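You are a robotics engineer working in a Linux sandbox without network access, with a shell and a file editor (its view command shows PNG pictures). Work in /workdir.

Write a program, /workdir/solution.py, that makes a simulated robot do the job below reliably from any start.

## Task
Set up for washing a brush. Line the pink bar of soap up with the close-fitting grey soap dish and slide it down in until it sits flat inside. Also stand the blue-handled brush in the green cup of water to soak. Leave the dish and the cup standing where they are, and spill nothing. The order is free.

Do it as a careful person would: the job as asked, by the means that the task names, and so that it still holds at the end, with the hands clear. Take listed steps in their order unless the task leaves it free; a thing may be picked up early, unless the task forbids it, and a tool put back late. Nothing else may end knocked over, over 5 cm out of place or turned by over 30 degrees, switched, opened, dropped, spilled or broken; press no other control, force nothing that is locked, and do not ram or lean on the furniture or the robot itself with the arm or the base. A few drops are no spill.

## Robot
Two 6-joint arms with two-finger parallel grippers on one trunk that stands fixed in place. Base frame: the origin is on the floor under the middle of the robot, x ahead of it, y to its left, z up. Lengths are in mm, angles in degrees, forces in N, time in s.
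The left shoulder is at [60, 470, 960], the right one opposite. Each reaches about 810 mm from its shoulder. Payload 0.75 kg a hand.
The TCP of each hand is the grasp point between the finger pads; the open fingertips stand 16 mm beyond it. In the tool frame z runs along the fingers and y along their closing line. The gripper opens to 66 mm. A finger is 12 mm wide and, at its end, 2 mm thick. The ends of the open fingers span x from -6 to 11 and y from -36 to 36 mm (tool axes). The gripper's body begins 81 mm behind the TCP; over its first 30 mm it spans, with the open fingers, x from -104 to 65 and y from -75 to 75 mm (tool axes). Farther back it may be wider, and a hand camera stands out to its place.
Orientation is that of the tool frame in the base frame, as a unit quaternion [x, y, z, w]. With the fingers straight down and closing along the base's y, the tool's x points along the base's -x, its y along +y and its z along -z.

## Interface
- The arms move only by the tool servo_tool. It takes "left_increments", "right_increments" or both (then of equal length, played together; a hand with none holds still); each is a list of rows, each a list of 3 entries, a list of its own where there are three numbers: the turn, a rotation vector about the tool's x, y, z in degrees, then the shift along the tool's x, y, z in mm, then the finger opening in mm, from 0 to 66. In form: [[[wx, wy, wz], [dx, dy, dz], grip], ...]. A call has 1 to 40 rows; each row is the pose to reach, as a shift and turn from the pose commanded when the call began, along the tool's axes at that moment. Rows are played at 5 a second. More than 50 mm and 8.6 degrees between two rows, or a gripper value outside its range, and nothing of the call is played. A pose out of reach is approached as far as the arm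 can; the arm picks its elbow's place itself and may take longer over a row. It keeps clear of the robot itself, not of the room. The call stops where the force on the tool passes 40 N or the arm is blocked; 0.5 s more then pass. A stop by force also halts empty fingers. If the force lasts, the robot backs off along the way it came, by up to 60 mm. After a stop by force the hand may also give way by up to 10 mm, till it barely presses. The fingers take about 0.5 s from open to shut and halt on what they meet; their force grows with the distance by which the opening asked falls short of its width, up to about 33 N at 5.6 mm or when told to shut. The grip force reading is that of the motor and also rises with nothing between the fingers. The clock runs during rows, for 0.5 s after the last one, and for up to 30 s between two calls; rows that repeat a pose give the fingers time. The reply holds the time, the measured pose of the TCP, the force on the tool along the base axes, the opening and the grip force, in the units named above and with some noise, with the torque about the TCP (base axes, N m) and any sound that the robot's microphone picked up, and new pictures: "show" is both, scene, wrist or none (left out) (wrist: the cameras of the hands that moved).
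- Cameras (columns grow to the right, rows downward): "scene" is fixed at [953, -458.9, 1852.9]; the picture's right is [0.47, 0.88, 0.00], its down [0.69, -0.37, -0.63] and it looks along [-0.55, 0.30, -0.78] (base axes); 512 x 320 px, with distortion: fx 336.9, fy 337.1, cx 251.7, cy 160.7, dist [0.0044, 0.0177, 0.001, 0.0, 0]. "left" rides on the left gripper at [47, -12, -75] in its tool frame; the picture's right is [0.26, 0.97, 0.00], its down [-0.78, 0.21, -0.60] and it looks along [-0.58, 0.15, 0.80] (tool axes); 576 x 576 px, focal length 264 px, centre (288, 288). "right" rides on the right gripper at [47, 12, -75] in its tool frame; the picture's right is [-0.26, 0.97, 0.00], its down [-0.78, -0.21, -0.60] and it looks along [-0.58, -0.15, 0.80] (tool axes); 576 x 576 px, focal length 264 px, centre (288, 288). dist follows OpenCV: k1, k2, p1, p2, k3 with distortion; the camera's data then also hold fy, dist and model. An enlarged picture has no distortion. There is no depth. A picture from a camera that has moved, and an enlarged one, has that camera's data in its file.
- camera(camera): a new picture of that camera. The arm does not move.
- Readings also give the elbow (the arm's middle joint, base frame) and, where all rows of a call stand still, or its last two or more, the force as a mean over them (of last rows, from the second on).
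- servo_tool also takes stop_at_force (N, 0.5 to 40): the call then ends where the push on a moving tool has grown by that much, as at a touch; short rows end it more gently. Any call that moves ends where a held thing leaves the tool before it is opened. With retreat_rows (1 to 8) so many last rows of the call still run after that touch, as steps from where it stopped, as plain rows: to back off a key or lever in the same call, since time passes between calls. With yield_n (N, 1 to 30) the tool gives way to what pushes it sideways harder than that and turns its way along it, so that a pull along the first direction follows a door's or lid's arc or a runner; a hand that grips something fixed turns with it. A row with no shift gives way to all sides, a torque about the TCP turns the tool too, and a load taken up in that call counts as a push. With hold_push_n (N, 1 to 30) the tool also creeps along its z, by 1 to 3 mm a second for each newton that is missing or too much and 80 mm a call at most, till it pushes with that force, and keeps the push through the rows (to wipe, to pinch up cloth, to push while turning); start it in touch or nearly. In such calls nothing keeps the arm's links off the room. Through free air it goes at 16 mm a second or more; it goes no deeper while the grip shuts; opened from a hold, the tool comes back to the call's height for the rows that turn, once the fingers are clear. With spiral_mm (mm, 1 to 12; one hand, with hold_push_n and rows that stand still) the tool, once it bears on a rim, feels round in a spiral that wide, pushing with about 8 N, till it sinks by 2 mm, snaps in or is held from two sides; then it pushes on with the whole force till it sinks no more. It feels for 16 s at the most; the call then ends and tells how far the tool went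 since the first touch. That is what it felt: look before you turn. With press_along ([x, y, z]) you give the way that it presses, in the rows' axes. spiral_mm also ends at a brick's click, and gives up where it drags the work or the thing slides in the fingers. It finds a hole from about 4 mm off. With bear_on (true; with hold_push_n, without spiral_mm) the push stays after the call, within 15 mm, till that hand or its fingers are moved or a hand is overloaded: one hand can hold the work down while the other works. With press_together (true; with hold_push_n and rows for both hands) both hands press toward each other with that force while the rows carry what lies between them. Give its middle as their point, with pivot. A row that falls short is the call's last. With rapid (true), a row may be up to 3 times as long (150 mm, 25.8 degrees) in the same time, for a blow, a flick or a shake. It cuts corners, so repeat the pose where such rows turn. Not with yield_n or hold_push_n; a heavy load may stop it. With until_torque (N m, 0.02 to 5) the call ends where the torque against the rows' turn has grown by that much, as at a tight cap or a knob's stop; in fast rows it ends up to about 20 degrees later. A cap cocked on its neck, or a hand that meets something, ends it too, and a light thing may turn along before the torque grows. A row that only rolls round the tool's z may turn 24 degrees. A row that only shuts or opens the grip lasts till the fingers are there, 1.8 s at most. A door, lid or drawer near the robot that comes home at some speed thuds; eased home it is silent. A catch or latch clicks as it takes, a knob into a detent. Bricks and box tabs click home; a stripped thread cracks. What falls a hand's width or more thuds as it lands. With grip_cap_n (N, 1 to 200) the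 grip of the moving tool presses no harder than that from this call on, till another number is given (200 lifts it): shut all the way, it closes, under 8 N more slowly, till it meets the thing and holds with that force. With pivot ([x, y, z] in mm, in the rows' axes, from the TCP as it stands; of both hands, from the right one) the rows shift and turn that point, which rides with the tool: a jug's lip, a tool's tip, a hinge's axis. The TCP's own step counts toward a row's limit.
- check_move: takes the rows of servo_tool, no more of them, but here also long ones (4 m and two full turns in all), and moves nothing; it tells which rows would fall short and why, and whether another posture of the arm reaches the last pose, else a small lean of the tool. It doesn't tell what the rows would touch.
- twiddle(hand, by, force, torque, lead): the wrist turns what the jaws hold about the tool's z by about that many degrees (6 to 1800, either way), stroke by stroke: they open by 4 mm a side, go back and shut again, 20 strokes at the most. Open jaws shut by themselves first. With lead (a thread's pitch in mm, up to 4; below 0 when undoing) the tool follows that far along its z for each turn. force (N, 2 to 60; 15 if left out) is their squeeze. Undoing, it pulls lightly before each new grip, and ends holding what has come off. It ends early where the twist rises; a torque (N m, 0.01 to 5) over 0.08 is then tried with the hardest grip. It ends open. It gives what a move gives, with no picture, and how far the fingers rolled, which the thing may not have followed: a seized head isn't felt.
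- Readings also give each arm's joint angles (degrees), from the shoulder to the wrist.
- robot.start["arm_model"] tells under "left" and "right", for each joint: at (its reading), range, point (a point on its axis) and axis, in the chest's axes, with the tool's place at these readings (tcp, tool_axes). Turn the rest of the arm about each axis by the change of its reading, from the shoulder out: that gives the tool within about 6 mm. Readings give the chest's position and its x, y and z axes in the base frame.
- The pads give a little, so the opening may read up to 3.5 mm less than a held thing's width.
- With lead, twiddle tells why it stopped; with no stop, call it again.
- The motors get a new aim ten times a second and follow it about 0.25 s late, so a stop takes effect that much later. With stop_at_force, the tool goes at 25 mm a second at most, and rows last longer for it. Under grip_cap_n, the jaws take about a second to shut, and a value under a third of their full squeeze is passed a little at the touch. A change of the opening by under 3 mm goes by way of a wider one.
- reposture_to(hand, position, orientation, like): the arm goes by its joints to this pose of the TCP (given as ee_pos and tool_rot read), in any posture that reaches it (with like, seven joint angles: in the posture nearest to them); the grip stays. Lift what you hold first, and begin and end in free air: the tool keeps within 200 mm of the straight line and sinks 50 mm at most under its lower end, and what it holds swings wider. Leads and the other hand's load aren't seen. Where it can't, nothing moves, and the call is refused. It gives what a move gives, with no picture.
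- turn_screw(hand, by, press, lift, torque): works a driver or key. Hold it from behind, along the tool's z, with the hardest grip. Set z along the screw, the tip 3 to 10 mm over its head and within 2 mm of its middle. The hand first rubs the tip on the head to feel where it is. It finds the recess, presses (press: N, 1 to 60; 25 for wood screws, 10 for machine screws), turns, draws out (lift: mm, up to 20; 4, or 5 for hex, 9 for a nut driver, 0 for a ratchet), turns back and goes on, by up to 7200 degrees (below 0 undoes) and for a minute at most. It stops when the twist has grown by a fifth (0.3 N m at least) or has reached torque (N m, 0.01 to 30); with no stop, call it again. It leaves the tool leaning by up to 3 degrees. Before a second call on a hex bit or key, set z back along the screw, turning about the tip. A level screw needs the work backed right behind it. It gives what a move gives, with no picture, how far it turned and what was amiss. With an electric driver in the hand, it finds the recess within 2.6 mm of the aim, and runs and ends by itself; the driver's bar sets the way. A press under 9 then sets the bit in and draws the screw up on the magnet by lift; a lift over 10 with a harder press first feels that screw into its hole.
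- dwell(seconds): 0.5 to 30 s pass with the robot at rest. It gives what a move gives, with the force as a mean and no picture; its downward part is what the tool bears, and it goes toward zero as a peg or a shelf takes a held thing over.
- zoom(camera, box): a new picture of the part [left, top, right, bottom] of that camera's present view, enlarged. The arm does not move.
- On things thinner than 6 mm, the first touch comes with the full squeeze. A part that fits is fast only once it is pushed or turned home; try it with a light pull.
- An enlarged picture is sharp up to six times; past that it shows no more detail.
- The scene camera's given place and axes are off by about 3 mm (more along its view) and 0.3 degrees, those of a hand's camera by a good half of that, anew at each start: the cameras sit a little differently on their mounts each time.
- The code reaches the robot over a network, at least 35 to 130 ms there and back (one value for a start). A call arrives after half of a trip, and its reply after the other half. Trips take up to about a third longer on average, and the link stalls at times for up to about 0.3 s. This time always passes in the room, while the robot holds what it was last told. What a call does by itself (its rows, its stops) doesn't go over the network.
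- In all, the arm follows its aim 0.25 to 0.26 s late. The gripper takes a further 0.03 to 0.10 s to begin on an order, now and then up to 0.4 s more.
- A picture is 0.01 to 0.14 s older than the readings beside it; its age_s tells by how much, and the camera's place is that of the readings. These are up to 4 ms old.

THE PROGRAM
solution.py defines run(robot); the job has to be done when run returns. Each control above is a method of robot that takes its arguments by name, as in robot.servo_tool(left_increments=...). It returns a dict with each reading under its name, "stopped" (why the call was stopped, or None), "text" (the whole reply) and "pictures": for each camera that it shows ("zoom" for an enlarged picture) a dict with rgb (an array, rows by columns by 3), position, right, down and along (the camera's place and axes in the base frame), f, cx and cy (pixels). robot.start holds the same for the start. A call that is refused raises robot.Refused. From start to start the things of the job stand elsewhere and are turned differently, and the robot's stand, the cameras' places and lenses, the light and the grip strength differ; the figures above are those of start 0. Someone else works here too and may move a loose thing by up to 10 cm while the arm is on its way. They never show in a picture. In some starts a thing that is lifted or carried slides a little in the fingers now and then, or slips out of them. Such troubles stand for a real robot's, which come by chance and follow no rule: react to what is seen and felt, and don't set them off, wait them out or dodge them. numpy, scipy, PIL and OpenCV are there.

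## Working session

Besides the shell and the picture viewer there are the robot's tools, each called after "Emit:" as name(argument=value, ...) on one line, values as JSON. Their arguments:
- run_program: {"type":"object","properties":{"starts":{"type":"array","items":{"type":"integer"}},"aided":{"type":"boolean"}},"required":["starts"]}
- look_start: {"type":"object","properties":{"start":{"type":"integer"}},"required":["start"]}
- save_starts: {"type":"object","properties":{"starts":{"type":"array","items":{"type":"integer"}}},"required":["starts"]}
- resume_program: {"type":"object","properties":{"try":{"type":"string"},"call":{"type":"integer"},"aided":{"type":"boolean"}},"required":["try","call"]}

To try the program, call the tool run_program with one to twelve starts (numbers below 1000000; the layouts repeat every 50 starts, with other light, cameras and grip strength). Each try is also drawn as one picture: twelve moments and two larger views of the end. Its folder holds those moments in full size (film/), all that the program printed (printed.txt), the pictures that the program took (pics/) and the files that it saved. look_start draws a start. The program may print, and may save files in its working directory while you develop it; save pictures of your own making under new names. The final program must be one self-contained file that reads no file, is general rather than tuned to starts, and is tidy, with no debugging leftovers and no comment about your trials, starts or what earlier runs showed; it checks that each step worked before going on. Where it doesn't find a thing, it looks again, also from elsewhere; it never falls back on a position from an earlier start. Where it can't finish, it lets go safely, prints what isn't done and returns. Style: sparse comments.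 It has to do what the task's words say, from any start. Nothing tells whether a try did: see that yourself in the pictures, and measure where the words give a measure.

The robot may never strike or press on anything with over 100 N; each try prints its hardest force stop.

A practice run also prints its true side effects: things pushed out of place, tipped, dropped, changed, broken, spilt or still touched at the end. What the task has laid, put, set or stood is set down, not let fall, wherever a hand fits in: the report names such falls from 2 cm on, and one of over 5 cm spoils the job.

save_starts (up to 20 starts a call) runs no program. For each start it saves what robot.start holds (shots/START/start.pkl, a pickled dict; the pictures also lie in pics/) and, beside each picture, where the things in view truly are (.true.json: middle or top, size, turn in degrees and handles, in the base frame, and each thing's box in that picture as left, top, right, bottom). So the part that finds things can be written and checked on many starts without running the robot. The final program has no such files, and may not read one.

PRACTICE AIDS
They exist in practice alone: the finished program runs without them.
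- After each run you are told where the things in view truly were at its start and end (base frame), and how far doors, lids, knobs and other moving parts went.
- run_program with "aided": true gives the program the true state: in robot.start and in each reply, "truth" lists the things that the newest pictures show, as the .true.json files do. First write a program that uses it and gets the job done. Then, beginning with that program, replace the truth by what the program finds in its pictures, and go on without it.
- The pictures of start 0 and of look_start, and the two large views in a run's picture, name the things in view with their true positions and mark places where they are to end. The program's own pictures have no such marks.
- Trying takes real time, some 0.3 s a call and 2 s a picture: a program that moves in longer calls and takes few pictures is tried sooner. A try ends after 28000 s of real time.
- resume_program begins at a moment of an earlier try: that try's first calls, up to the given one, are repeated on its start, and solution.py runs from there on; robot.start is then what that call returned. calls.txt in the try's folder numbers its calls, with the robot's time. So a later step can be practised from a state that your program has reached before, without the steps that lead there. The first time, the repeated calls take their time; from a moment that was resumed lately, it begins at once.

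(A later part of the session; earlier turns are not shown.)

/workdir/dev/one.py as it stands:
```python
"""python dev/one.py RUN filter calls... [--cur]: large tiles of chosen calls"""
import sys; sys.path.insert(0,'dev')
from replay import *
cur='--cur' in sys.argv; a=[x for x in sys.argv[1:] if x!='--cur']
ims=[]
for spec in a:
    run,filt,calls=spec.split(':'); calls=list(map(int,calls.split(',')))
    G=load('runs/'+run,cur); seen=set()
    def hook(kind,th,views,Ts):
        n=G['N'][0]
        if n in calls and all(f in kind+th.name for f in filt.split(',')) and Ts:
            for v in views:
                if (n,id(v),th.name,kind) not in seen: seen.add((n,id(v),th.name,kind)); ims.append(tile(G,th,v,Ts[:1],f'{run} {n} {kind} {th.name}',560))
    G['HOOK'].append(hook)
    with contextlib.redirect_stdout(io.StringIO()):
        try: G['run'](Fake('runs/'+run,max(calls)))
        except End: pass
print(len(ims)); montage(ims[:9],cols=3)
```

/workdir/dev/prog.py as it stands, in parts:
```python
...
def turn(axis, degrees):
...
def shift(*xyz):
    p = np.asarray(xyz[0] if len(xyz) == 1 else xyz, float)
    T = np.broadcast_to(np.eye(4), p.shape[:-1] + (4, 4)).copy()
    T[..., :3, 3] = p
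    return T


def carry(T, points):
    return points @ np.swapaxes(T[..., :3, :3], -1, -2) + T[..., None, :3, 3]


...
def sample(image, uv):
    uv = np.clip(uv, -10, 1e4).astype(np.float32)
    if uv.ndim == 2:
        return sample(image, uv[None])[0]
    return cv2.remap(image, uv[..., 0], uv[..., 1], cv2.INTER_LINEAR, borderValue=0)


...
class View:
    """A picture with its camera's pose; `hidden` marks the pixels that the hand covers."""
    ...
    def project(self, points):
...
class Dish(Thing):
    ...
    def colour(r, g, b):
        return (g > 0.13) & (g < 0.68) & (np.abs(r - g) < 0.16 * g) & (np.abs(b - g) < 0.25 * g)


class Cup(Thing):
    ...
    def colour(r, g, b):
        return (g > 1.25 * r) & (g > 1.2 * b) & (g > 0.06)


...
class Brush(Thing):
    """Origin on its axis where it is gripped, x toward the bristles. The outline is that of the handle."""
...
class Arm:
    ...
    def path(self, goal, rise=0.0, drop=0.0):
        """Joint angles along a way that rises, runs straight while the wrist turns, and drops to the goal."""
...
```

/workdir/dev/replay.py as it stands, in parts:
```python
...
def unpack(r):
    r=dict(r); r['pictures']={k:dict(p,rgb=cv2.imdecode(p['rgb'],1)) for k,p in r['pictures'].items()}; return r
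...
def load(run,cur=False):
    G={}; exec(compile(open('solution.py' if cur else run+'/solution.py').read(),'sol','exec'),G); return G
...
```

```bash
cd /workdir; cat > dev/show.sh <<'E'
#!/bin/sh
# show.sh RUN from to [grep -v pattern]
awk -v a=$2 -v b=$3 '{ if (match($0,/#[0-9]+/)) n=substr($0,RSTART+1,RLENGTH-1)+0; if (n>=a && n<=b) print }' runs/$1/dev.txt | grep -v "${4:-follow}" | sed 's/ lag .* q / q /; s/located //; s/  */ /g; s/ pitch -*0.0 roll -*0.0//' | cut -c1-150
E
chmod +x dev/show.sh; dev/show.sh 010_start6 0 999 "follow\|soap\|dish\|hand \|cup" | head -50; echo; dev/show.sh 010_start1 45 70 "follow\|brush\|cup"
```

```text
 #13 fit brush v1 sup 0.12 vis 1.00 [518.5 256.5 995.7] yaw 82.1 pitch 70.5 roll 0.7 d [ 0.0 -1.5 0.7 0.7 -7.3 -9.2]
 #13 fit brush v1 sup 0.13 vis 1.00 [523.2 257.1 995.3] yaw 99.3 pitch 70.9 roll -0.2 d [-0.0 -1.1 -0.2 1.0 2.3 -9.6]
 #13 fit brush v1 sup 0.14 vis 1.00 [521.5 257.5 995.0] yaw 90.9 pitch 71.5 roll 0.3 d [-0.0 -0.5 0.3 1.4 -3.1 -9.1]
 #13 detect brush [(0.83, [383.0, 211.0], 76)]
 #13 detect brush [(0.83, [383.0, 210.0], 76)]
 #14 detect brush [(0.67, [383.0, 210.0], 78), (0.13, [434.0, 137.0], 142)]
 #28 grip right 0 gap 54.0 force 20.2
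 STOPPED 29 stopped in row 8 (right hand): the held thing left the tool; the commanded pose is now the measured one
 #30 grip right 66 gap 66.1 force 0.0
 #37 fit brush v1 sup 0.12 vis 1.00 [517.6 256.4 996.7] yaw 81.2 pitch 71.0 roll 0.4 d [ 0.0 -1.0 0.4 -0.3 -6.4 -9.1]
 #37 fit brush v1 sup 0.11 vis 1.00 [521.3 257.0 995.4] yaw 90.4 pitch 70.8 roll 0.1 d [-0.0 -1.2 0.1 1.0 -3.0 -9.5]
 #37 fit brush v1 sup 0.14 vis 1.00 [523.1 256.9 995.5] yaw 99.3 pitch 70.5 roll -0.2 d [-0.0 -1.5 -0.2 0.8 2.4 -9.7]
 #38 detect brush [(0.69, [383.0, 211.0], 78), (0.13, [435.0, 138.0], 142)]
 #49 grip right 0 gap 53.8 force 21.0
 #79 grip right 61 gap 60.5 force 0.0
#80 RELEASED
 #86 grip right 66 gap 65.5 force 0.0
 #90 fit brush v1 sup 0.12 vis 1.00 [518.5 256.5 995.8] yaw 82.5 pitch 70.5 roll 0.8 d [ 0.0 -1.5 0.8 0.6 -7.2 -9.2]
 #90 fit brush v1 sup 0.13 vis 1.00 [521.4 256.9 995.3] yaw 90.8 pitch 70.7 roll 0.3 d [-0.0 -1.3 0.3 1.0 -3.1 -9.5]
 #90 fit brush v1 sup 0.13 vis 1.00 [523.0 256.9 995.5] yaw 99.3 pitch 70.5 roll -0.2 d [-0.0 -1.5 -0.2 0.7 2.5 -9.7]
 #91 detect brush [(0.68, [383.0, 210.0], 78), (0.13, [434.0, 137.0], 141)]
#91 GRASP brush left tilt 10 at [383.0 210.4 866.5] yaw 77.8 0.1s
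 #93 grip left 34 gap 33.9 force 0.0
 #95 fit brush v2 sup 0.65 vis 2.00 [383.6 213.3 866.5] yaw 76.9 d [ 0.0 0.0 -0.8 2.9 0.0 0.0]
 #95 fit brush v2 sup 0.59 vis 2.00 [383.2 210.8 866.5] yaw 77.5 d [ 0.0 0.0 -0.3 0.5 -0.1 0.0]
Setback with the brush: the brush is not where it was.
 #98 grip left 66 gap 66.1 force 0.0
 #102 fit brush v1 sup 0.11 vis 1.00 [518.1 256.8 995.9] yaw 80.5 pitch 71.1 roll 0.1 d [ 0.0 -0.9 0.2 0.6 -6.9 -8.9]
 #102 fit brush v1 sup 0.15 vis 1.00 [522.8 256.5 995.7] yaw 99.4 pitch 69.8 roll -0.2 d [ -0.0 -2.2 -0.2 0.4 2.8 -10.0]
 #102 fit brush v1 sup 0.12 vis 1.00 [521.4 256.9 995.3] yaw 91.1 pitch 70.5 roll 0.3 d [-0.0 -1.5 0.4 1.0 -3.1 -9.6]
 #103 detect brush [(0.7, [383.0, 211.0], 78), (0.13, [434.0, 137.0], 142)]
#103 GRASP brush left tilt 10 at [383.0 210.6 866.5] yaw 77.8 0.1s
 #105 grip left 34 gap 33.9 force 0.1
 #106 fit brush v1 sup 0.42 vis 0.85 [382.0 203.0 864.7] yaw 77.5 pitch 0.2 roll -0.0 d [ 0.0 0.2 -0.3 -7.7 -0.6 -1.8]
 #106 fit brush v1 sup 0.55 vis 0.77 [382.4 198.8 867.6] yaw 78.4 pitch -0.1 roll -0.0 d [ -0.0 -0.1 0.6 -11.7 -1.9 1.1]
Setback with the brush: the brush is not where it was.
 #109 grip left 66 gap 66.1 force 0.2
 #113 fit brush v1 sup 0.13 vis 1.00 [518.7 256.9 995.5] yaw 81.5 pitch 70.7 roll 0.5 d [-0.0 -1.3 0.5 1.0 -7.4 -8.9]
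 #113 fit brush v1 sup 0.13 vis 1.00 [521.3 257.2 995.3] yaw 90.9 pitch 71.3 roll 0.3 d [-0.0 -0.7 0.3 1.1 -2.9 -9.2]
 #113 fit brush v1 sup 0.14 vis 1.00 [523.1 257.0 995.5] yaw 99.3 pitch 70.8 roll -0.2 d [-0.0 -1.2 -0.2 0.8 2.4 -9.6]
 #114 detect brush [(0.68, [383.0, 210.0], 78), (0.12, [432.0, 135.0], 140)]
#114 GRASP brush left tilt 10 at [383.0 210.4 866.5] yaw 77.8 0.1s
 #116 grip left 34 gap 33.9 force 0.0
 #117 fit brush v1 sup 0.69 vis 0.99 [385.1 218.2 867.3] yaw 75.9 pitch -0.2 roll 0.0 d [ 0.0 -0.2 -1.9 8.0 -0.4 0.8]
 #119 fit brush v1 sup 0.72 vis 0.90 [385.2 222.7 866.2] yaw 75.7 pitch -0.1 roll 0.0 d [-0.0 0.1 -0.2 4.4 1.0 -1.1]
 #122 fit brush v1 sup 0.69 vis 0.85 [385.3 223.9 866.5] yaw 75.6 pitch -0.1 roll 0.0 d [ 0.0 -0.0 -0.2 1.2 0.2 0.3]
 #124 fit brush v1 sup 0.65 vis 0.79 [385.4 225.1 867.0] yaw 75.0 pitch -0.2 roll 0.0 d [ 0.0 -0.1 -0.6 1.2 0.2 0.5]
 #124 fit brush v1 sup 0.67 vis 0.81 [385.1 223.9 867.0] yaw 75.0 pitch -0.2 roll 0.0 d [ 0.0 -0.1 -0.6 -0.1 0.2 0.6]
 #125 grip left 0 gap 13.2 force 21.1
#126 PICKED brush gap 13.2

 #45 grip right 0 gap 52.9 force 32.7
#46 PICKED soap gap 52.9
 #47 hand right True off [ 0.3 -0.3 0.5 -1.2 -3.2 -0.8] [-14.6 -4.0 -1.0] at [ 611.6 -232.7 912.4] 1.7s
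 #48 fit soap v1 sup 0.94 vis 0.77 [ 622.6 -231.6 911.1] yaw 6.9 pitch 10.0 roll 0.2 d [-0.0 9.6 1.8 2.7 -0.1 -0.9]
 #48 inhand [-10.0 -0.3 -4.9] yaw -177.4 pitch 29.4 roll 1.0
 #49 detect dish [(0.16, [554.0, -98.0], 53)]
 #49 fit dish v1 sup 0.75 vis 0.24 [ 533.9 -138.0 860.0] yaw 117.5 d [ 0.0 0.0 -1.8 -0.9 1.0 0.0]
 #59 detect dish [(0.5, [326.0, -316.0], 90)]
 #59 detect dish [(0.13, [549.0, -102.0], 51)]
 #60 detect dish [(0.5, [326.0, -316.0], 90)]
 #60 fit dish v1 sup 0.00 vis 0.00 [ 534.3 -136.7 860.0] yaw 119.3 d [0.0 0.0 0.0 0.0 0.0 0.0]
 #62 hand left True off [-0.3 0.0 0.3 -0.3 -0.2 -3.6] [-5.0 -5.0 -0.4] at [ 383.7 321.0 1109.9] 2.0s
 #62 detect dish [(0.28, [487.0, 280.0], 45)]
 #64 hand left True off [-0.3 0.1 0.3 0.0 -0.3 -3.4] [-5.1 -5.0 -0.5] at [ 390.8 82.6 1108.7] 1.7s
Coming in afresh with the soap: the dish is not to be seen.
 #67 hand right True off [ 0.3 -0.3 0.5 -1.3 -3.2 -0.8] [-14.8 -4.1 -1.0] at [ 610.3 -232.6 923.9] 1.6s
 #68 fit soap v1 sup 0.93 vis 0.75 [ 621.4 -231.6 922.6] yaw 7.7 pitch 10.9 roll 0.2 d [-0.0 0.9 0.8 0.2 -0.2 0.1]
 #68 inhand [-10.2 -0.1 -4.9] yaw -176.5 pitch 30.2 roll 1.4
```

```bash
cd /workdir; dev/show.sh 010_start3 85 200 "follow\|soap\|dish\|hand \|cup" | awk '/RELEASED/{c++} c>=1' | grep -A12 "PICKED brush" | head -3;  for s in 3 7; do grep -A14 "RELEASED" runs/010_start$s/dev.txt | grep brush | sed 's/  */ /g' | cut -c1-140| tail -9; done; python dev/one.py 010_start6:brush:14,95,106,124
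```

```text
#130 PICKED brush gap 12.1
 #132 fit brush v2 sup 0.83 vis 1.61 [576.2 372.0 907.0] yaw -105.4 pitch 1.2 roll -0.1 d [ 0.0 1.1 -1.4 4.4 1.6 -0.6]
 #137 fit brush v2 sup 0.65 vis 1.26 [ 426.9 206.3 1133.7] yaw 74.3 pitch 73.6 roll 0.9 d [ 0.0 1.8 1.8 1.8 -0.0 3.3]
 #73 detect brush [(0.7, [456.0, 134.0], -160)]
 #112 detect brush [(0.58, [611.0, 586.0], 179), (0.94, [574.0, 378.0], -103)]
#112 GRASP brush left tilt 10 at [574.2 377.7 866.5] yaw -102.5 pitch -0.0 roll 0.0 0.1s
 #152 fit brush v2 sup 0.12 vis 2.00 [ 409.5 216.6 1000.9] yaw 7.1 pitch 74.1 roll -0.8 d [ -0.0 2.1 -0.8 -0.6 -10.3 3.7]
 #152 fit brush v2 sup 0.04 vis 1.71 [419.4 259.0 995.9] yaw -68.1 pitch 72.7 roll -5.0 d [ 0.0 1.5 -5.3 3.3 4.9 -0.5]
 #152 fit brush v2 sup 0.05 vis 1.72 [421.1 257.1 993.2] yaw -68.4 pitch 73.5 roll -2.3 d [-0.0 1.7 -2.4 6.5 -0.2 0.7]
 #160 detect brush [(0.45, [429.0, 588.0], 4)]
 #56 detect brush [(0.92, [388.0, 292.0], -76)]
 #92 fit brush v2 sup 0.19 vis 1.79 [518.0 252.2 995.8] yaw -63.1 pitch 67.4 roll -4.7 d [-0.0 -4.1 -5.0 4.2 2.2 1.8]
 #92 fit brush v2 sup 0.74 vis 2.00 [539.3 191.7 989.0] yaw 97.5 pitch 63.2 roll 3.1 d [ 0.0 -8.5 3.4 8.2 -4.4 -7.9]
 #92 fit brush v2 sup 0.21 vis 1.78 [ 516.2 256.2 1001.4] yaw -63.4 pitch 68.0 roll -1.2 d [-0.0 -4.0 -1.3 -2.5 -2.4 -0.5]
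#92 HOME? brush True [ 4.4 -36.9 129.0] yaw 97.5 pitch 63.2 roll 3.1
5
```

View /workdir/v.png

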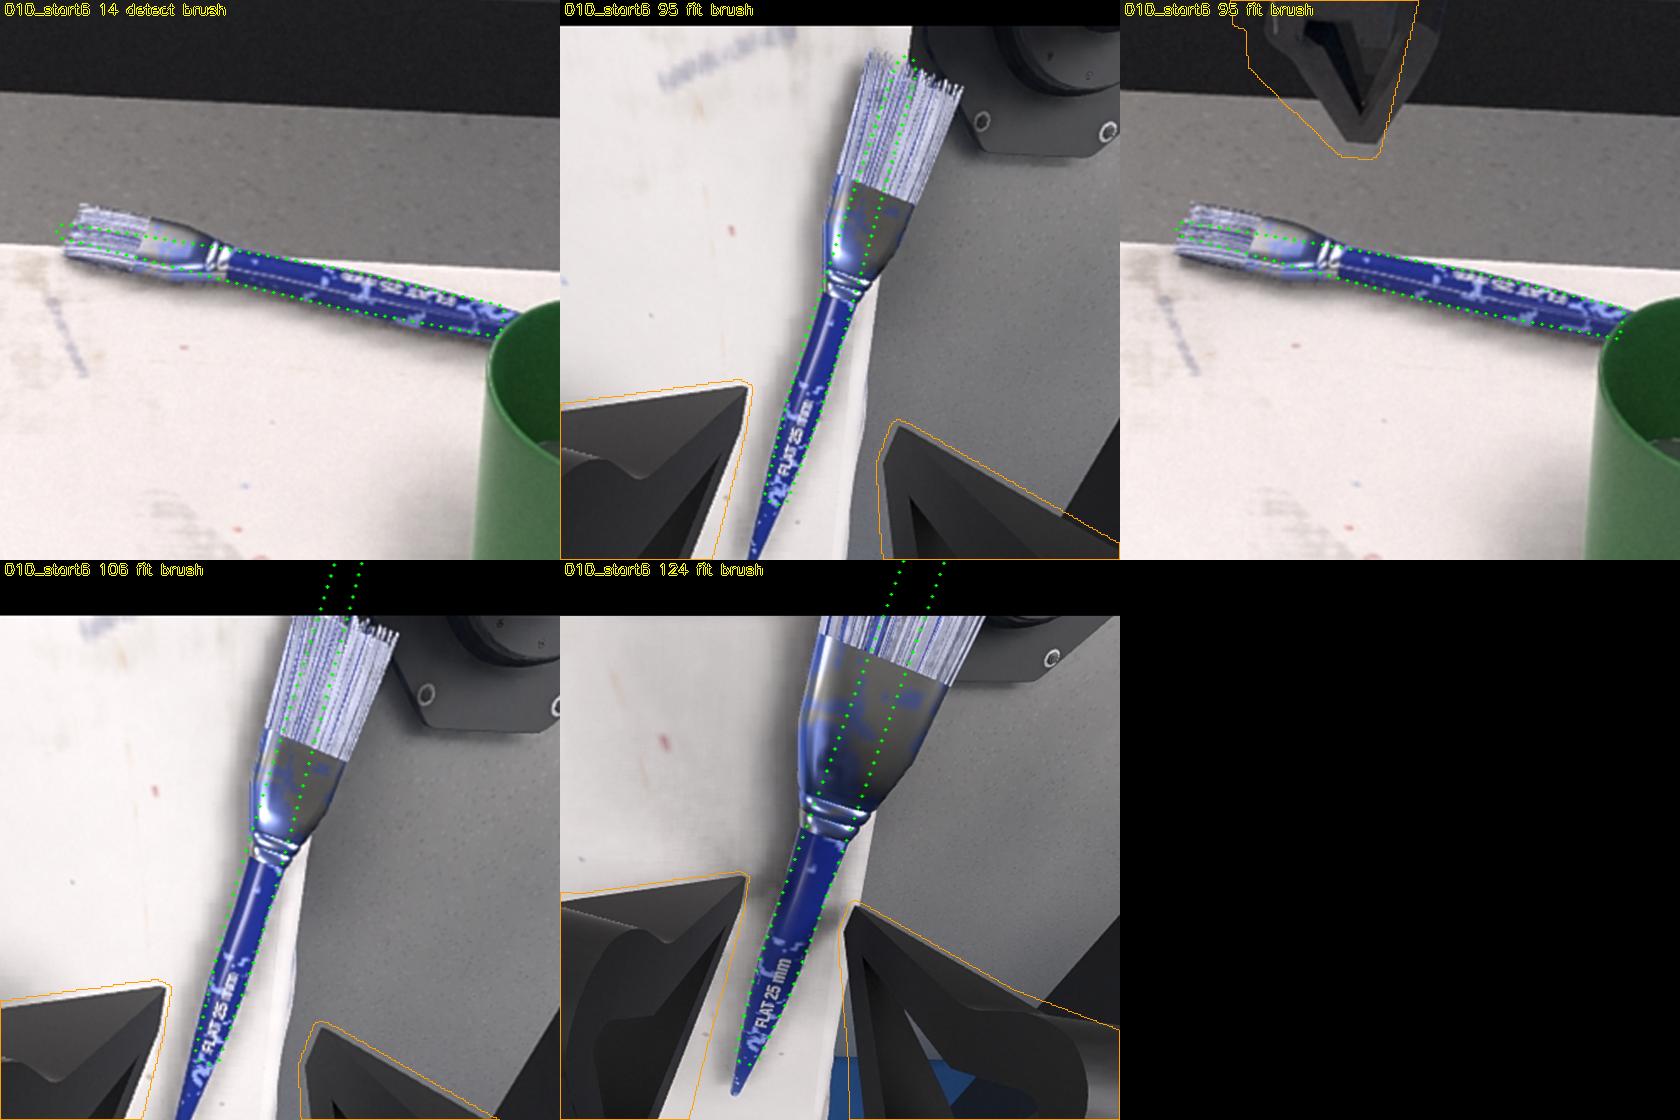

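```bash
cd /workdir; cat > dev/s_b.py <<'E'
import sys,pickle,re; sys.path.insert(0,'dev')
from replay import *
import prog
from prog import *
ims=[]
for s in (1,2,3,5,7,9,12):
    run=f'runs/010_start{s}'; log=pickle.load(open(run+'/log.pkl','rb'))
    for l in open(run+'/dev.txt'):
        if 'GRASP brush' in l: n=int(l.split()[0][1:]); break
    p=np.array(l.split('[')[1].split(']')[0].split(),float); yaw=float(l.split('yaw')[1].split()[0]); T=shift(p)@turn('z',yaw)
    while log[n][0]!='zoom': n-=1
    v=View(unpack(log[n][2])['pictures']['zoom'])
    X,Y=np.meshgrid(np.arange(-90,160,0.3),np.arange(-25,25,0.3)); P=carry(T,np.stack([X,Y,0*X],-1).reshape(-1,3)); uv=v.project(P).reshape(X.shape+(2,))
    r,g,b=(sample(c,uv) for c in v.tone); im=np.clip(np.dstack([r,g,b])*230,0,255).astype(np.uint8)
    m=np.dstack([Brush.colour(r,g,b)*255,(b>1.1*r)*160,(b>1.2*r)*255]).astype(np.uint8)
    for x in range(-80,160,20): cv2.line(im,(int((x+90)/0.3),0),(int((x+90)/0.3),12),(255,0,0) if x else (0,255,0),1)
    ims.append(np.hstack([im,m]))
cv2.imwrite('v.png',np.vstack(ims)[...,::-1])
E
python dev/s_b.py
```

```text
(no output)
```

View /workdir/v.png

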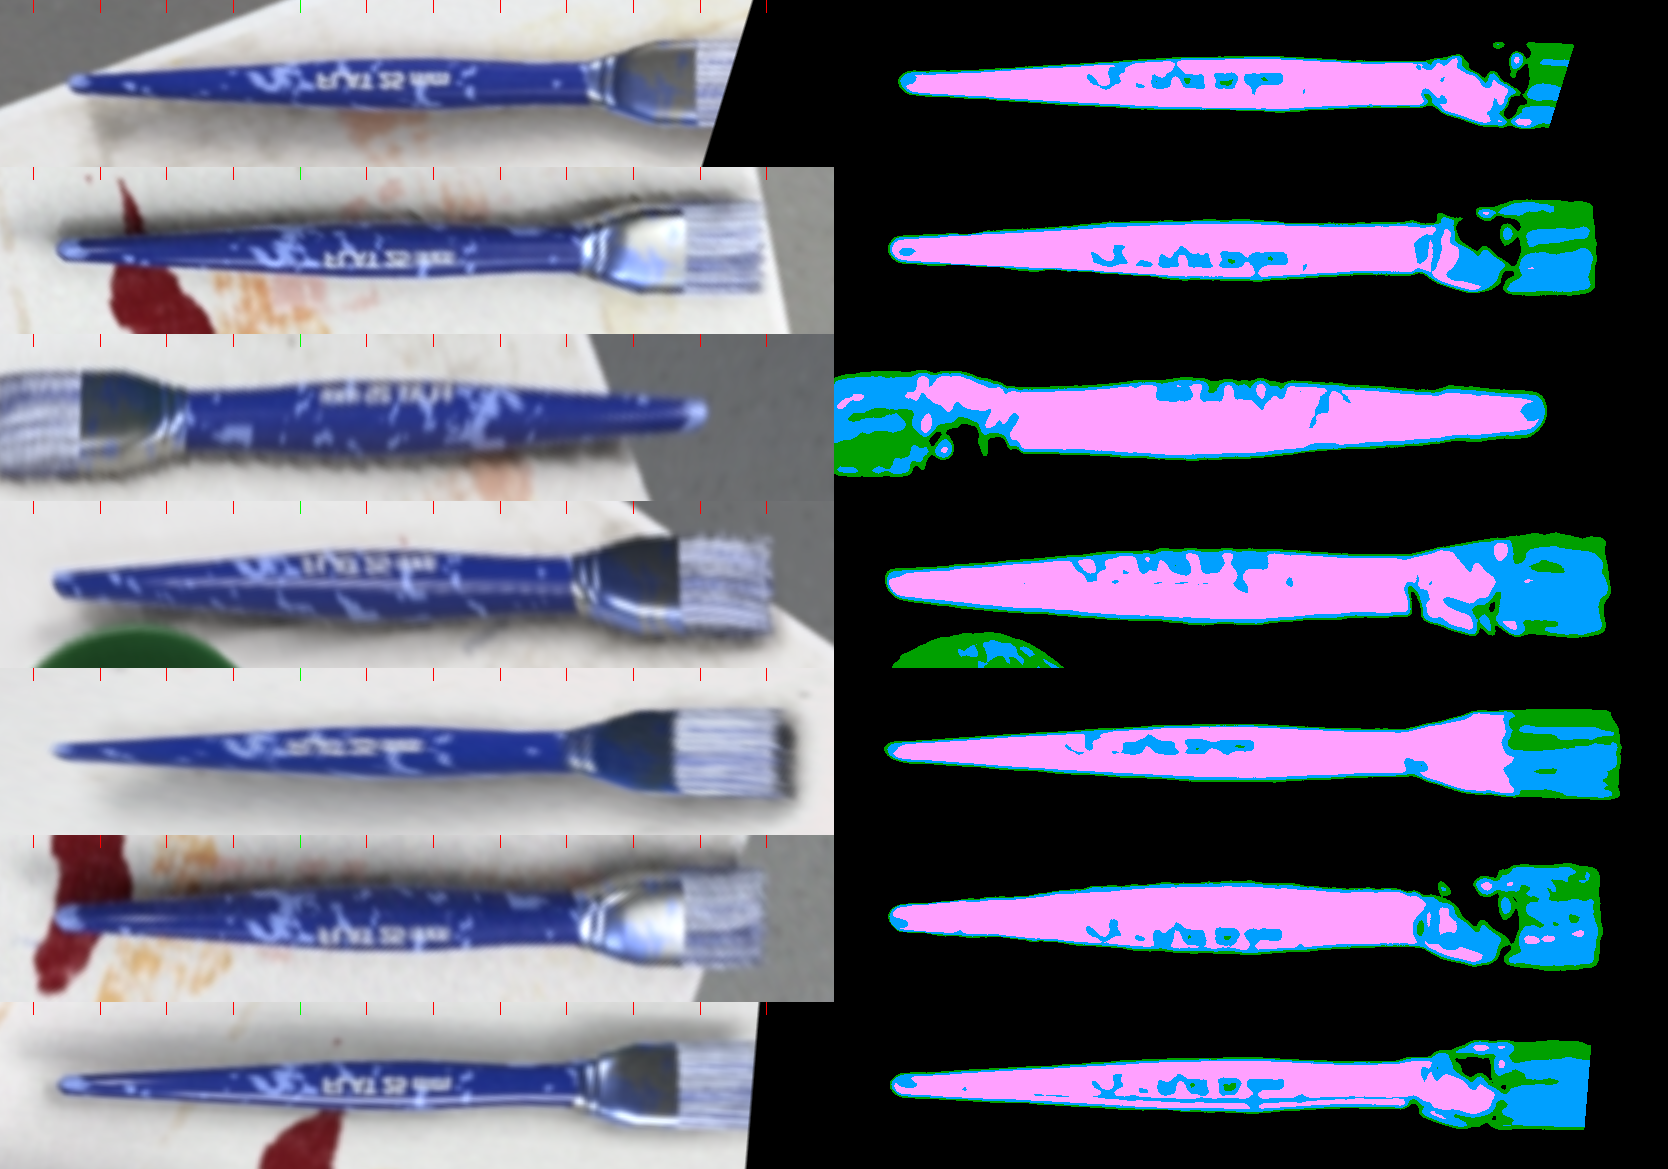

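```bash
cd /workdir; dev/show.sh 010_start3 72 152 "follow\|soap\|dish\|detect cup\|sup 0.[012]" | cut -c1-135 | head -60
```

```text
 #73 detect brush [(0.7, [456.0, 134.0], -160)]
#73 GRASP brush left tilt -35 at [455.8 133.6 866.5] yaw -159.6 1.9s
 #76 grip left 34 gap 34.0 force 0.1
 #77 hand left True off [ 0.5 0.1 0.1 -2.5 0.8 0.0] [3.9 1.0 0.1] at [442.0 132.7 949.7] 2.0s
 #78 fit brush v2 sup 0.67 vis 2.00 [462.6 137.1 866.5] yaw -158.1 d [ 0.0 0.0 1.5 -7.6 -1.0 0.0]
 #81 hand left True off [ 0.5 0.1 0.1 -2.6 0.8 0.0] [3.7 1.2 0.1] at [452.6 133.0 900.1] 1.6s
 #82 fit brush v2 sup 0.64 vis 1.87 [462.6 137.4 866.5] yaw -158.0 d [ 0.0 0.0 0.1 -0.1 -0.3 0.0]
 #82 fit brush v2 sup 0.66 vis 1.87 [470.1 140.6 866.5] yaw -157.9 d [ 0.0 0.0 0.2 -8.2 -0.5 0.0]
 #84 hand left True off [ 0.4 0.2 0.1 -2.0 0.9 -0.5] [ 2.9 0.5 -0.1] at [458.6 135.5 898.6] 1.8s
 #85 fit brush v2 sup 0.68 vis 1.85 [470.7 140.2 866.5] yaw -158.3 d [ 0.0 0.0 -0.4 -0.5 0.6 0.0]
 #87 hand left False off [ 0.4 0.2 0.1 -2.0 0.9 -0.5] [ 2.9 0.5 -0.1] at [459.2 136.1 874.4] 1.5s
 #87 fit brush v1 sup 0.77 vis 1.00 [467.0 138.8 868.3] yaw -157.8 pitch 0.6 roll 0.0 d [-0.0 0.6 0.4 4.0 -0.1 1.8]
 #88 grip left 0 gap 13.0 force 28.8
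#89 PICKED brush gap 13.0
 #90 hand left True off [ 0.4 0.0 -0.1 -2.8 1.2 0.1] [ 4.5 -0.3 0.3] at [462.0 134.7 917.3] 2.0s
 #91 fit brush v2 sup 0.49 vis 1.15 [476.0 141.8 910.1] yaw -155.8 pitch 0.2 roll 0.0 d [ 0.0 0.4 1.6 -7.2 -0.3 -1.5]
 #91 inhand [ -8.8 -1.3 -14.8] yaw 2.7 pitch -34.4 roll -1.4
 #92 fit cup v1 sup 1.00 vis 0.49 [436.1 231.2 860.0] yaw 0.0 d [ 0.0 0.0 0.0 0.3 -0.6 0.0]
#92 REST [560.0 300.0 866.5] yaw 80.0 cost 0.6 1.0s
 #96 hand left True off [ 0.6 0.2 0.1 -3.6 1.0 0.6] [ 3.6 0.8 -0.1] at [562.0 317.8 911.8] 1.8s
 #97 fit brush v2 sup 0.45 vis 1.00 [559.9 295.0 907.6] yaw 80.8 pitch -0.4 roll -0.0 d [-0.0 -1.2 0.8 -7.1 -1.2 2.8]
 #97 inhand [-16.2 -2.8 -16.5] yaw 3.7 pitch -35.6 roll -1.8
 #99 hand left True off [ 0.6 0.4 0.2 -4.1 1.1 1.0] [ 4.9 1.1 -0.2] at [562.7 322.1 884.2] 1.6s
 #100 fit brush v2 sup 0.46 vis 0.94 [560.6 299.8 883.0] yaw 80.6 pitch 6.3 roll 0.1 d [ 0.0 6.0 0.8 0.6 -0.2 2.7]
 #100 inhand [-17.2 -3.0 -14.0] yaw 4.3 pitch -29.6 roll -2.3
 #103 grip left 44 gap 42.5 force 0.1
#104 RELEASED
 #107 grip left 66 gap 65.7 force 0.1
 #110 fit cup v1 sup 1.00 vis 1.00 [435.9 231.9 860.0] yaw 0.0 d [ 0.0 0.0 0.0 -0.2 0.5 0.0]
 #112 detect brush [(0.58, [611.0, 586.0], 179), (0.94, [574.0, 378.0], -103)]
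#112 GRASP brush left tilt 10 at [574.2 377.7 866.5] yaw -102.5 0.1s
 #114 grip left 34 gap 33.7 force 0.1
 #115 hand left True off [ 0.4 0.0 0.1 -3.0 0.4 0.0] [-0.5 -0.3 -0.1] at [572.9 377.3 965.7] 2.4s
 #116 fit brush v2 sup 0.87 vis 1.98 [573.9 375.1 866.5] yaw -103.4 d [ 0.0 0.0 -0.9 2.6 0.3 0.0]
 #120 hand left True off [ 0.4 -0.0 0.0 -2.9 0.7 0.2] [-0.0 -0.4 -0.1] at [572.0 374.2 900.1] 2.2s
 #121 fit brush v2 sup 0.85 vis 1.54 [574.3 377.0 866.5] yaw -103.7 d [ 0.0 0.0 -0.3 -1.9 -0.1 0.0]
 #124 hand left True off [ 0.4 0.0 -0.0 -2.6 0.8 -0.0] [ 0.5 -0.9 -0.0] at [574.5 376.5 901.1] 1.9s
 #125 fit brush v2 sup 0.85 vis 1.57 [574.6 377.8 866.5] yaw -103.7 d [ 0.0 0.0 -0.0 -0.9 0.1 0.0]
 #127 hand left True off [ 0.4 -0.0 -0.0 -2.8 0.7 -0.3] [ 0.5 -0.9 -0.0] at [575.7 376.5 877.4] 1.8s
 #128 fit brush v2 sup 0.91 vis 1.53 [574.5 376.3 866.5] yaw -103.4 d [0.0 0.0 0.4 1.5 0.2 0.0]
 #129 grip left 0 gap 12.1 force 28.9
#130 PICKED brush gap 12.1
 #131 hand left True off [ 0.3 0.0 0.0 -2.7 0.9 0.2] [ 1.4 -1.1 -0.0] at [577.2 376.8 918.5] 2.0s
 #132 fit brush v2 sup 0.83 vis 1.61 [576.2 372.0 907.0] yaw -105.4 pitch 1.2 roll -0.1 d [ 0.0 1.1 -1.4 4.4 1.6 -0.6]
 #132 inhand [ 2.8 0.1 -12.2] yaw -1.4 pitch 11.4 roll -0.4
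 #133 fit cup v1 sup 1.00 vis 1.00 [435.9 231.9 860.0] yaw 0.0 d [ 0.0 0.0 0.0 0.0 -0.0 0.0]
 #136 hand left True off [ 0.4 0.0 0.1 -2.8 0.1 0.3] [-0.6 -0.6 -0.3] at [ 428.8 211.5 1142.8] 2.8s
 #137 fit brush v2 sup 0.65 vis 1.26 [ 426.9 206.3 1133.7] yaw 74.3 pitch 73.6 roll 0.9 d [ 0.0 1.8 1.8 1.8 -0.0 3.3]
 #137 inhand [ 5.2 0.0 -9.3] yaw 0.4 pitch 13.2 roll -0.1
 #137 fit cup v2 sup 1.00 vis 0.87 [436.1 231.6 860.0] yaw 0.0 d [ 0.0 0.0 0.0 0.1 -0.2 0.0]
 #139 hand left True off [ 0.4 0.1 0.1 -2.7 0.2 0.3] [ 0.1 -0.2 -0.3] at [ 427.0 208.0 1113.6] 1.9s
 #140 fit brush v2 sup 0.67 vis 1.30 [ 424.6 202.2 1104.1] yaw 69.9 pitch 71.7 roll -0.0 d [-0.0 -0.0 0.1 -0.2 0.3 -1.1]
 #140 inhand [ 4.8 0.3 -10.3] yaw 0.5 pitch 13.2 roll -0.0
 #140 fit cup v2 sup 0.95 vis 1.00 [436.1 231.5 860.0] yaw 0.0 d [ 0.0 0.0 0.0 0.0 -0.1 0.0]
 #142 hand left True off [ 0.5 -0.0 -0.1 -2.8 0.5 0.1] [ 1.1 -0.1 -0.0] at [ 427.1 207.3 1066.6] 2.0s
 #143 fit brush v2 sup 0.78 vis 1.29 [ 424.7 201.0 1056.8] yaw 70.2 pitch 73.1 roll 0.1 d [ 0.0 1.2 -0.2 0.3 -0.3 -0.5]
 #143 inhand [ 4.9 0.0 -10.8] yaw 0.3 pitch 14.3 roll -0.1
 #143 fit cup v2 sup 1.00 vis 0.95 [435.9 231.8 860.0] yaw 0.0 d [ 0.0 0.0 0.0 -0.2 0.3 0.0]
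 #145 hand left True off [ 0.5 0.0 -0.0 -3.0 0.4 0.1] [ 1.0 0.1 -0.1] at [ 426.9 207.8 1029.3] 1.7s
 #146 fit brush v2 sup 0.79 vis 1.33 [ 423.2 199.3 1020.6] yaw 67.3 pitch 67.9 roll -0.9 d [-0.0 -4.3 -0.6 -2.0 0.5 -2.2]
```

View /workdir/runs/010_start3/film.png

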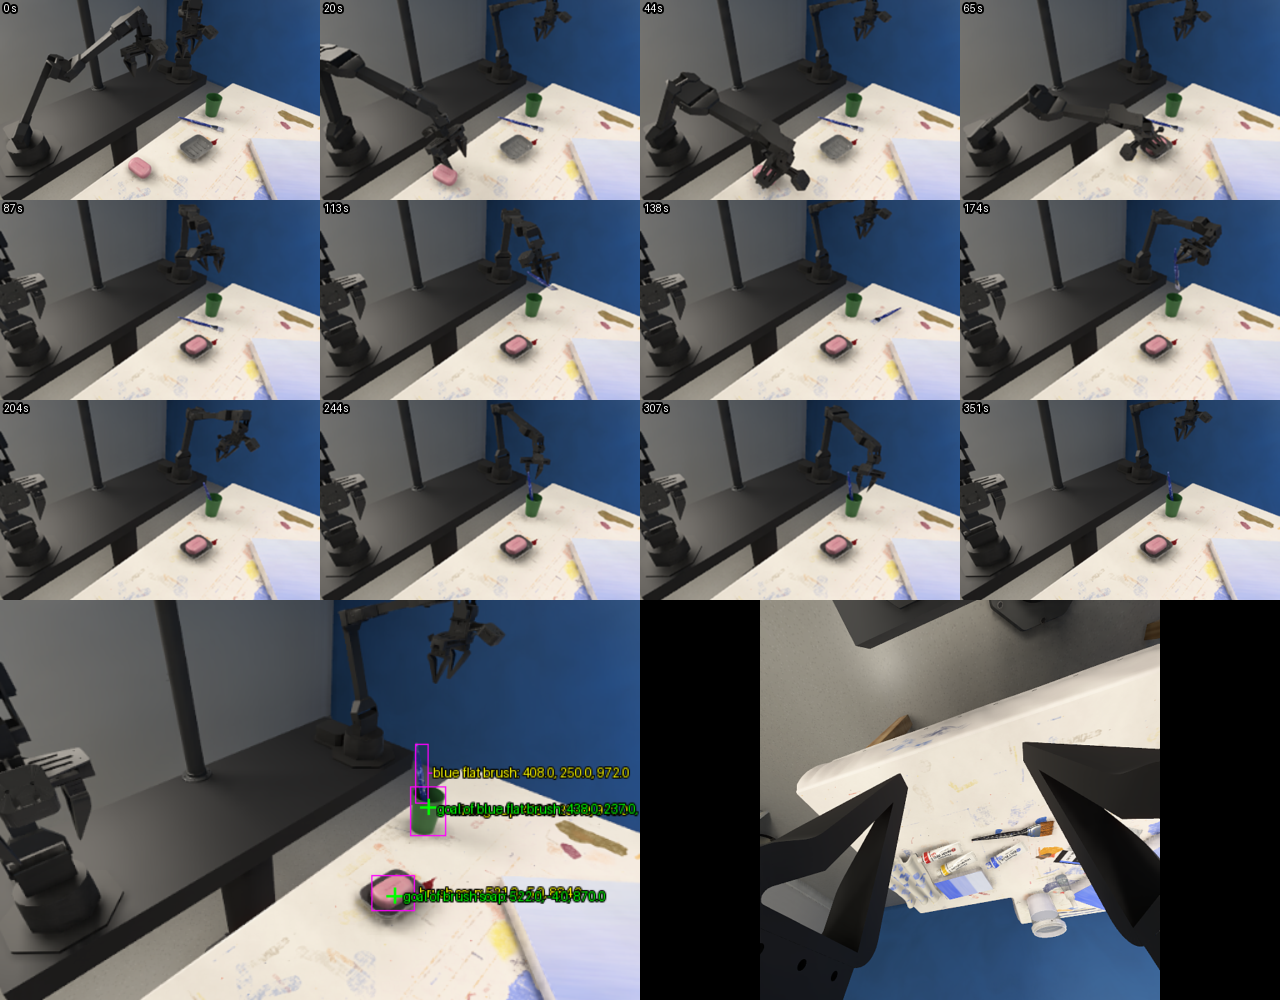

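```bash
cd /workdir && ls && ls src dev runs | head -100 && cat build.sh && wc -l src/*
```

```text
build.sh
dev
lay.py
m0.png
m1.png
m2.png
m3.png
o.txt
o2.txt
pics
reach.py
replay.txt
runs
shots
solution.py
src
start0
tab.py
v.png
w.png
w0.png
w1.png
dev:
base0.py
coll_start1.pkl
coll_start6.pkl
collect.py
e1.py
e2.py
e3.py
errs.pkl
fit0.py
kin.py
one.py
perc.py
prog.py
reg.py
replay.py
s_b.py
s_c.py
s_d.py
s_dish.py
s_e.py
s_m.py
s_soap.py
s_soap2.py
shape.py
shape2.py
show.sh
src_v1
t1.py
t2.py
t3.py
t4.py
t5.py
tips.py
views10.pkl
wrap.py

runs:
004_start10
005_start10
005_start63
006_start10
006_start63
007_start10
008_start10
009_start1
009_start12
009_start2
009_start3
009_start5
009_start6
009_start7
009_start9
010_start1
010_start12
010_start2
010_start3
010_start5
010_start6
010_start7
010_start9

src:
a_geom.py
b_view.py
c_things.py
d_map.py
e_arm.py
f_job.py
#!/bin/sh
cd /workdir
cat src/*.py > dev/prog.py
if [ "$1" = final ]; then cp dev/prog.py solution.py; else cat dev/prog.py dev/wrap.py > solution.py; fi
   87 src/a_geom.py
   90 src/b_view.py
  265 src/c_things.py
  101 src/d_map.py
  236 src/e_arm.py
  394 src/f_job.py
 1173 total
```

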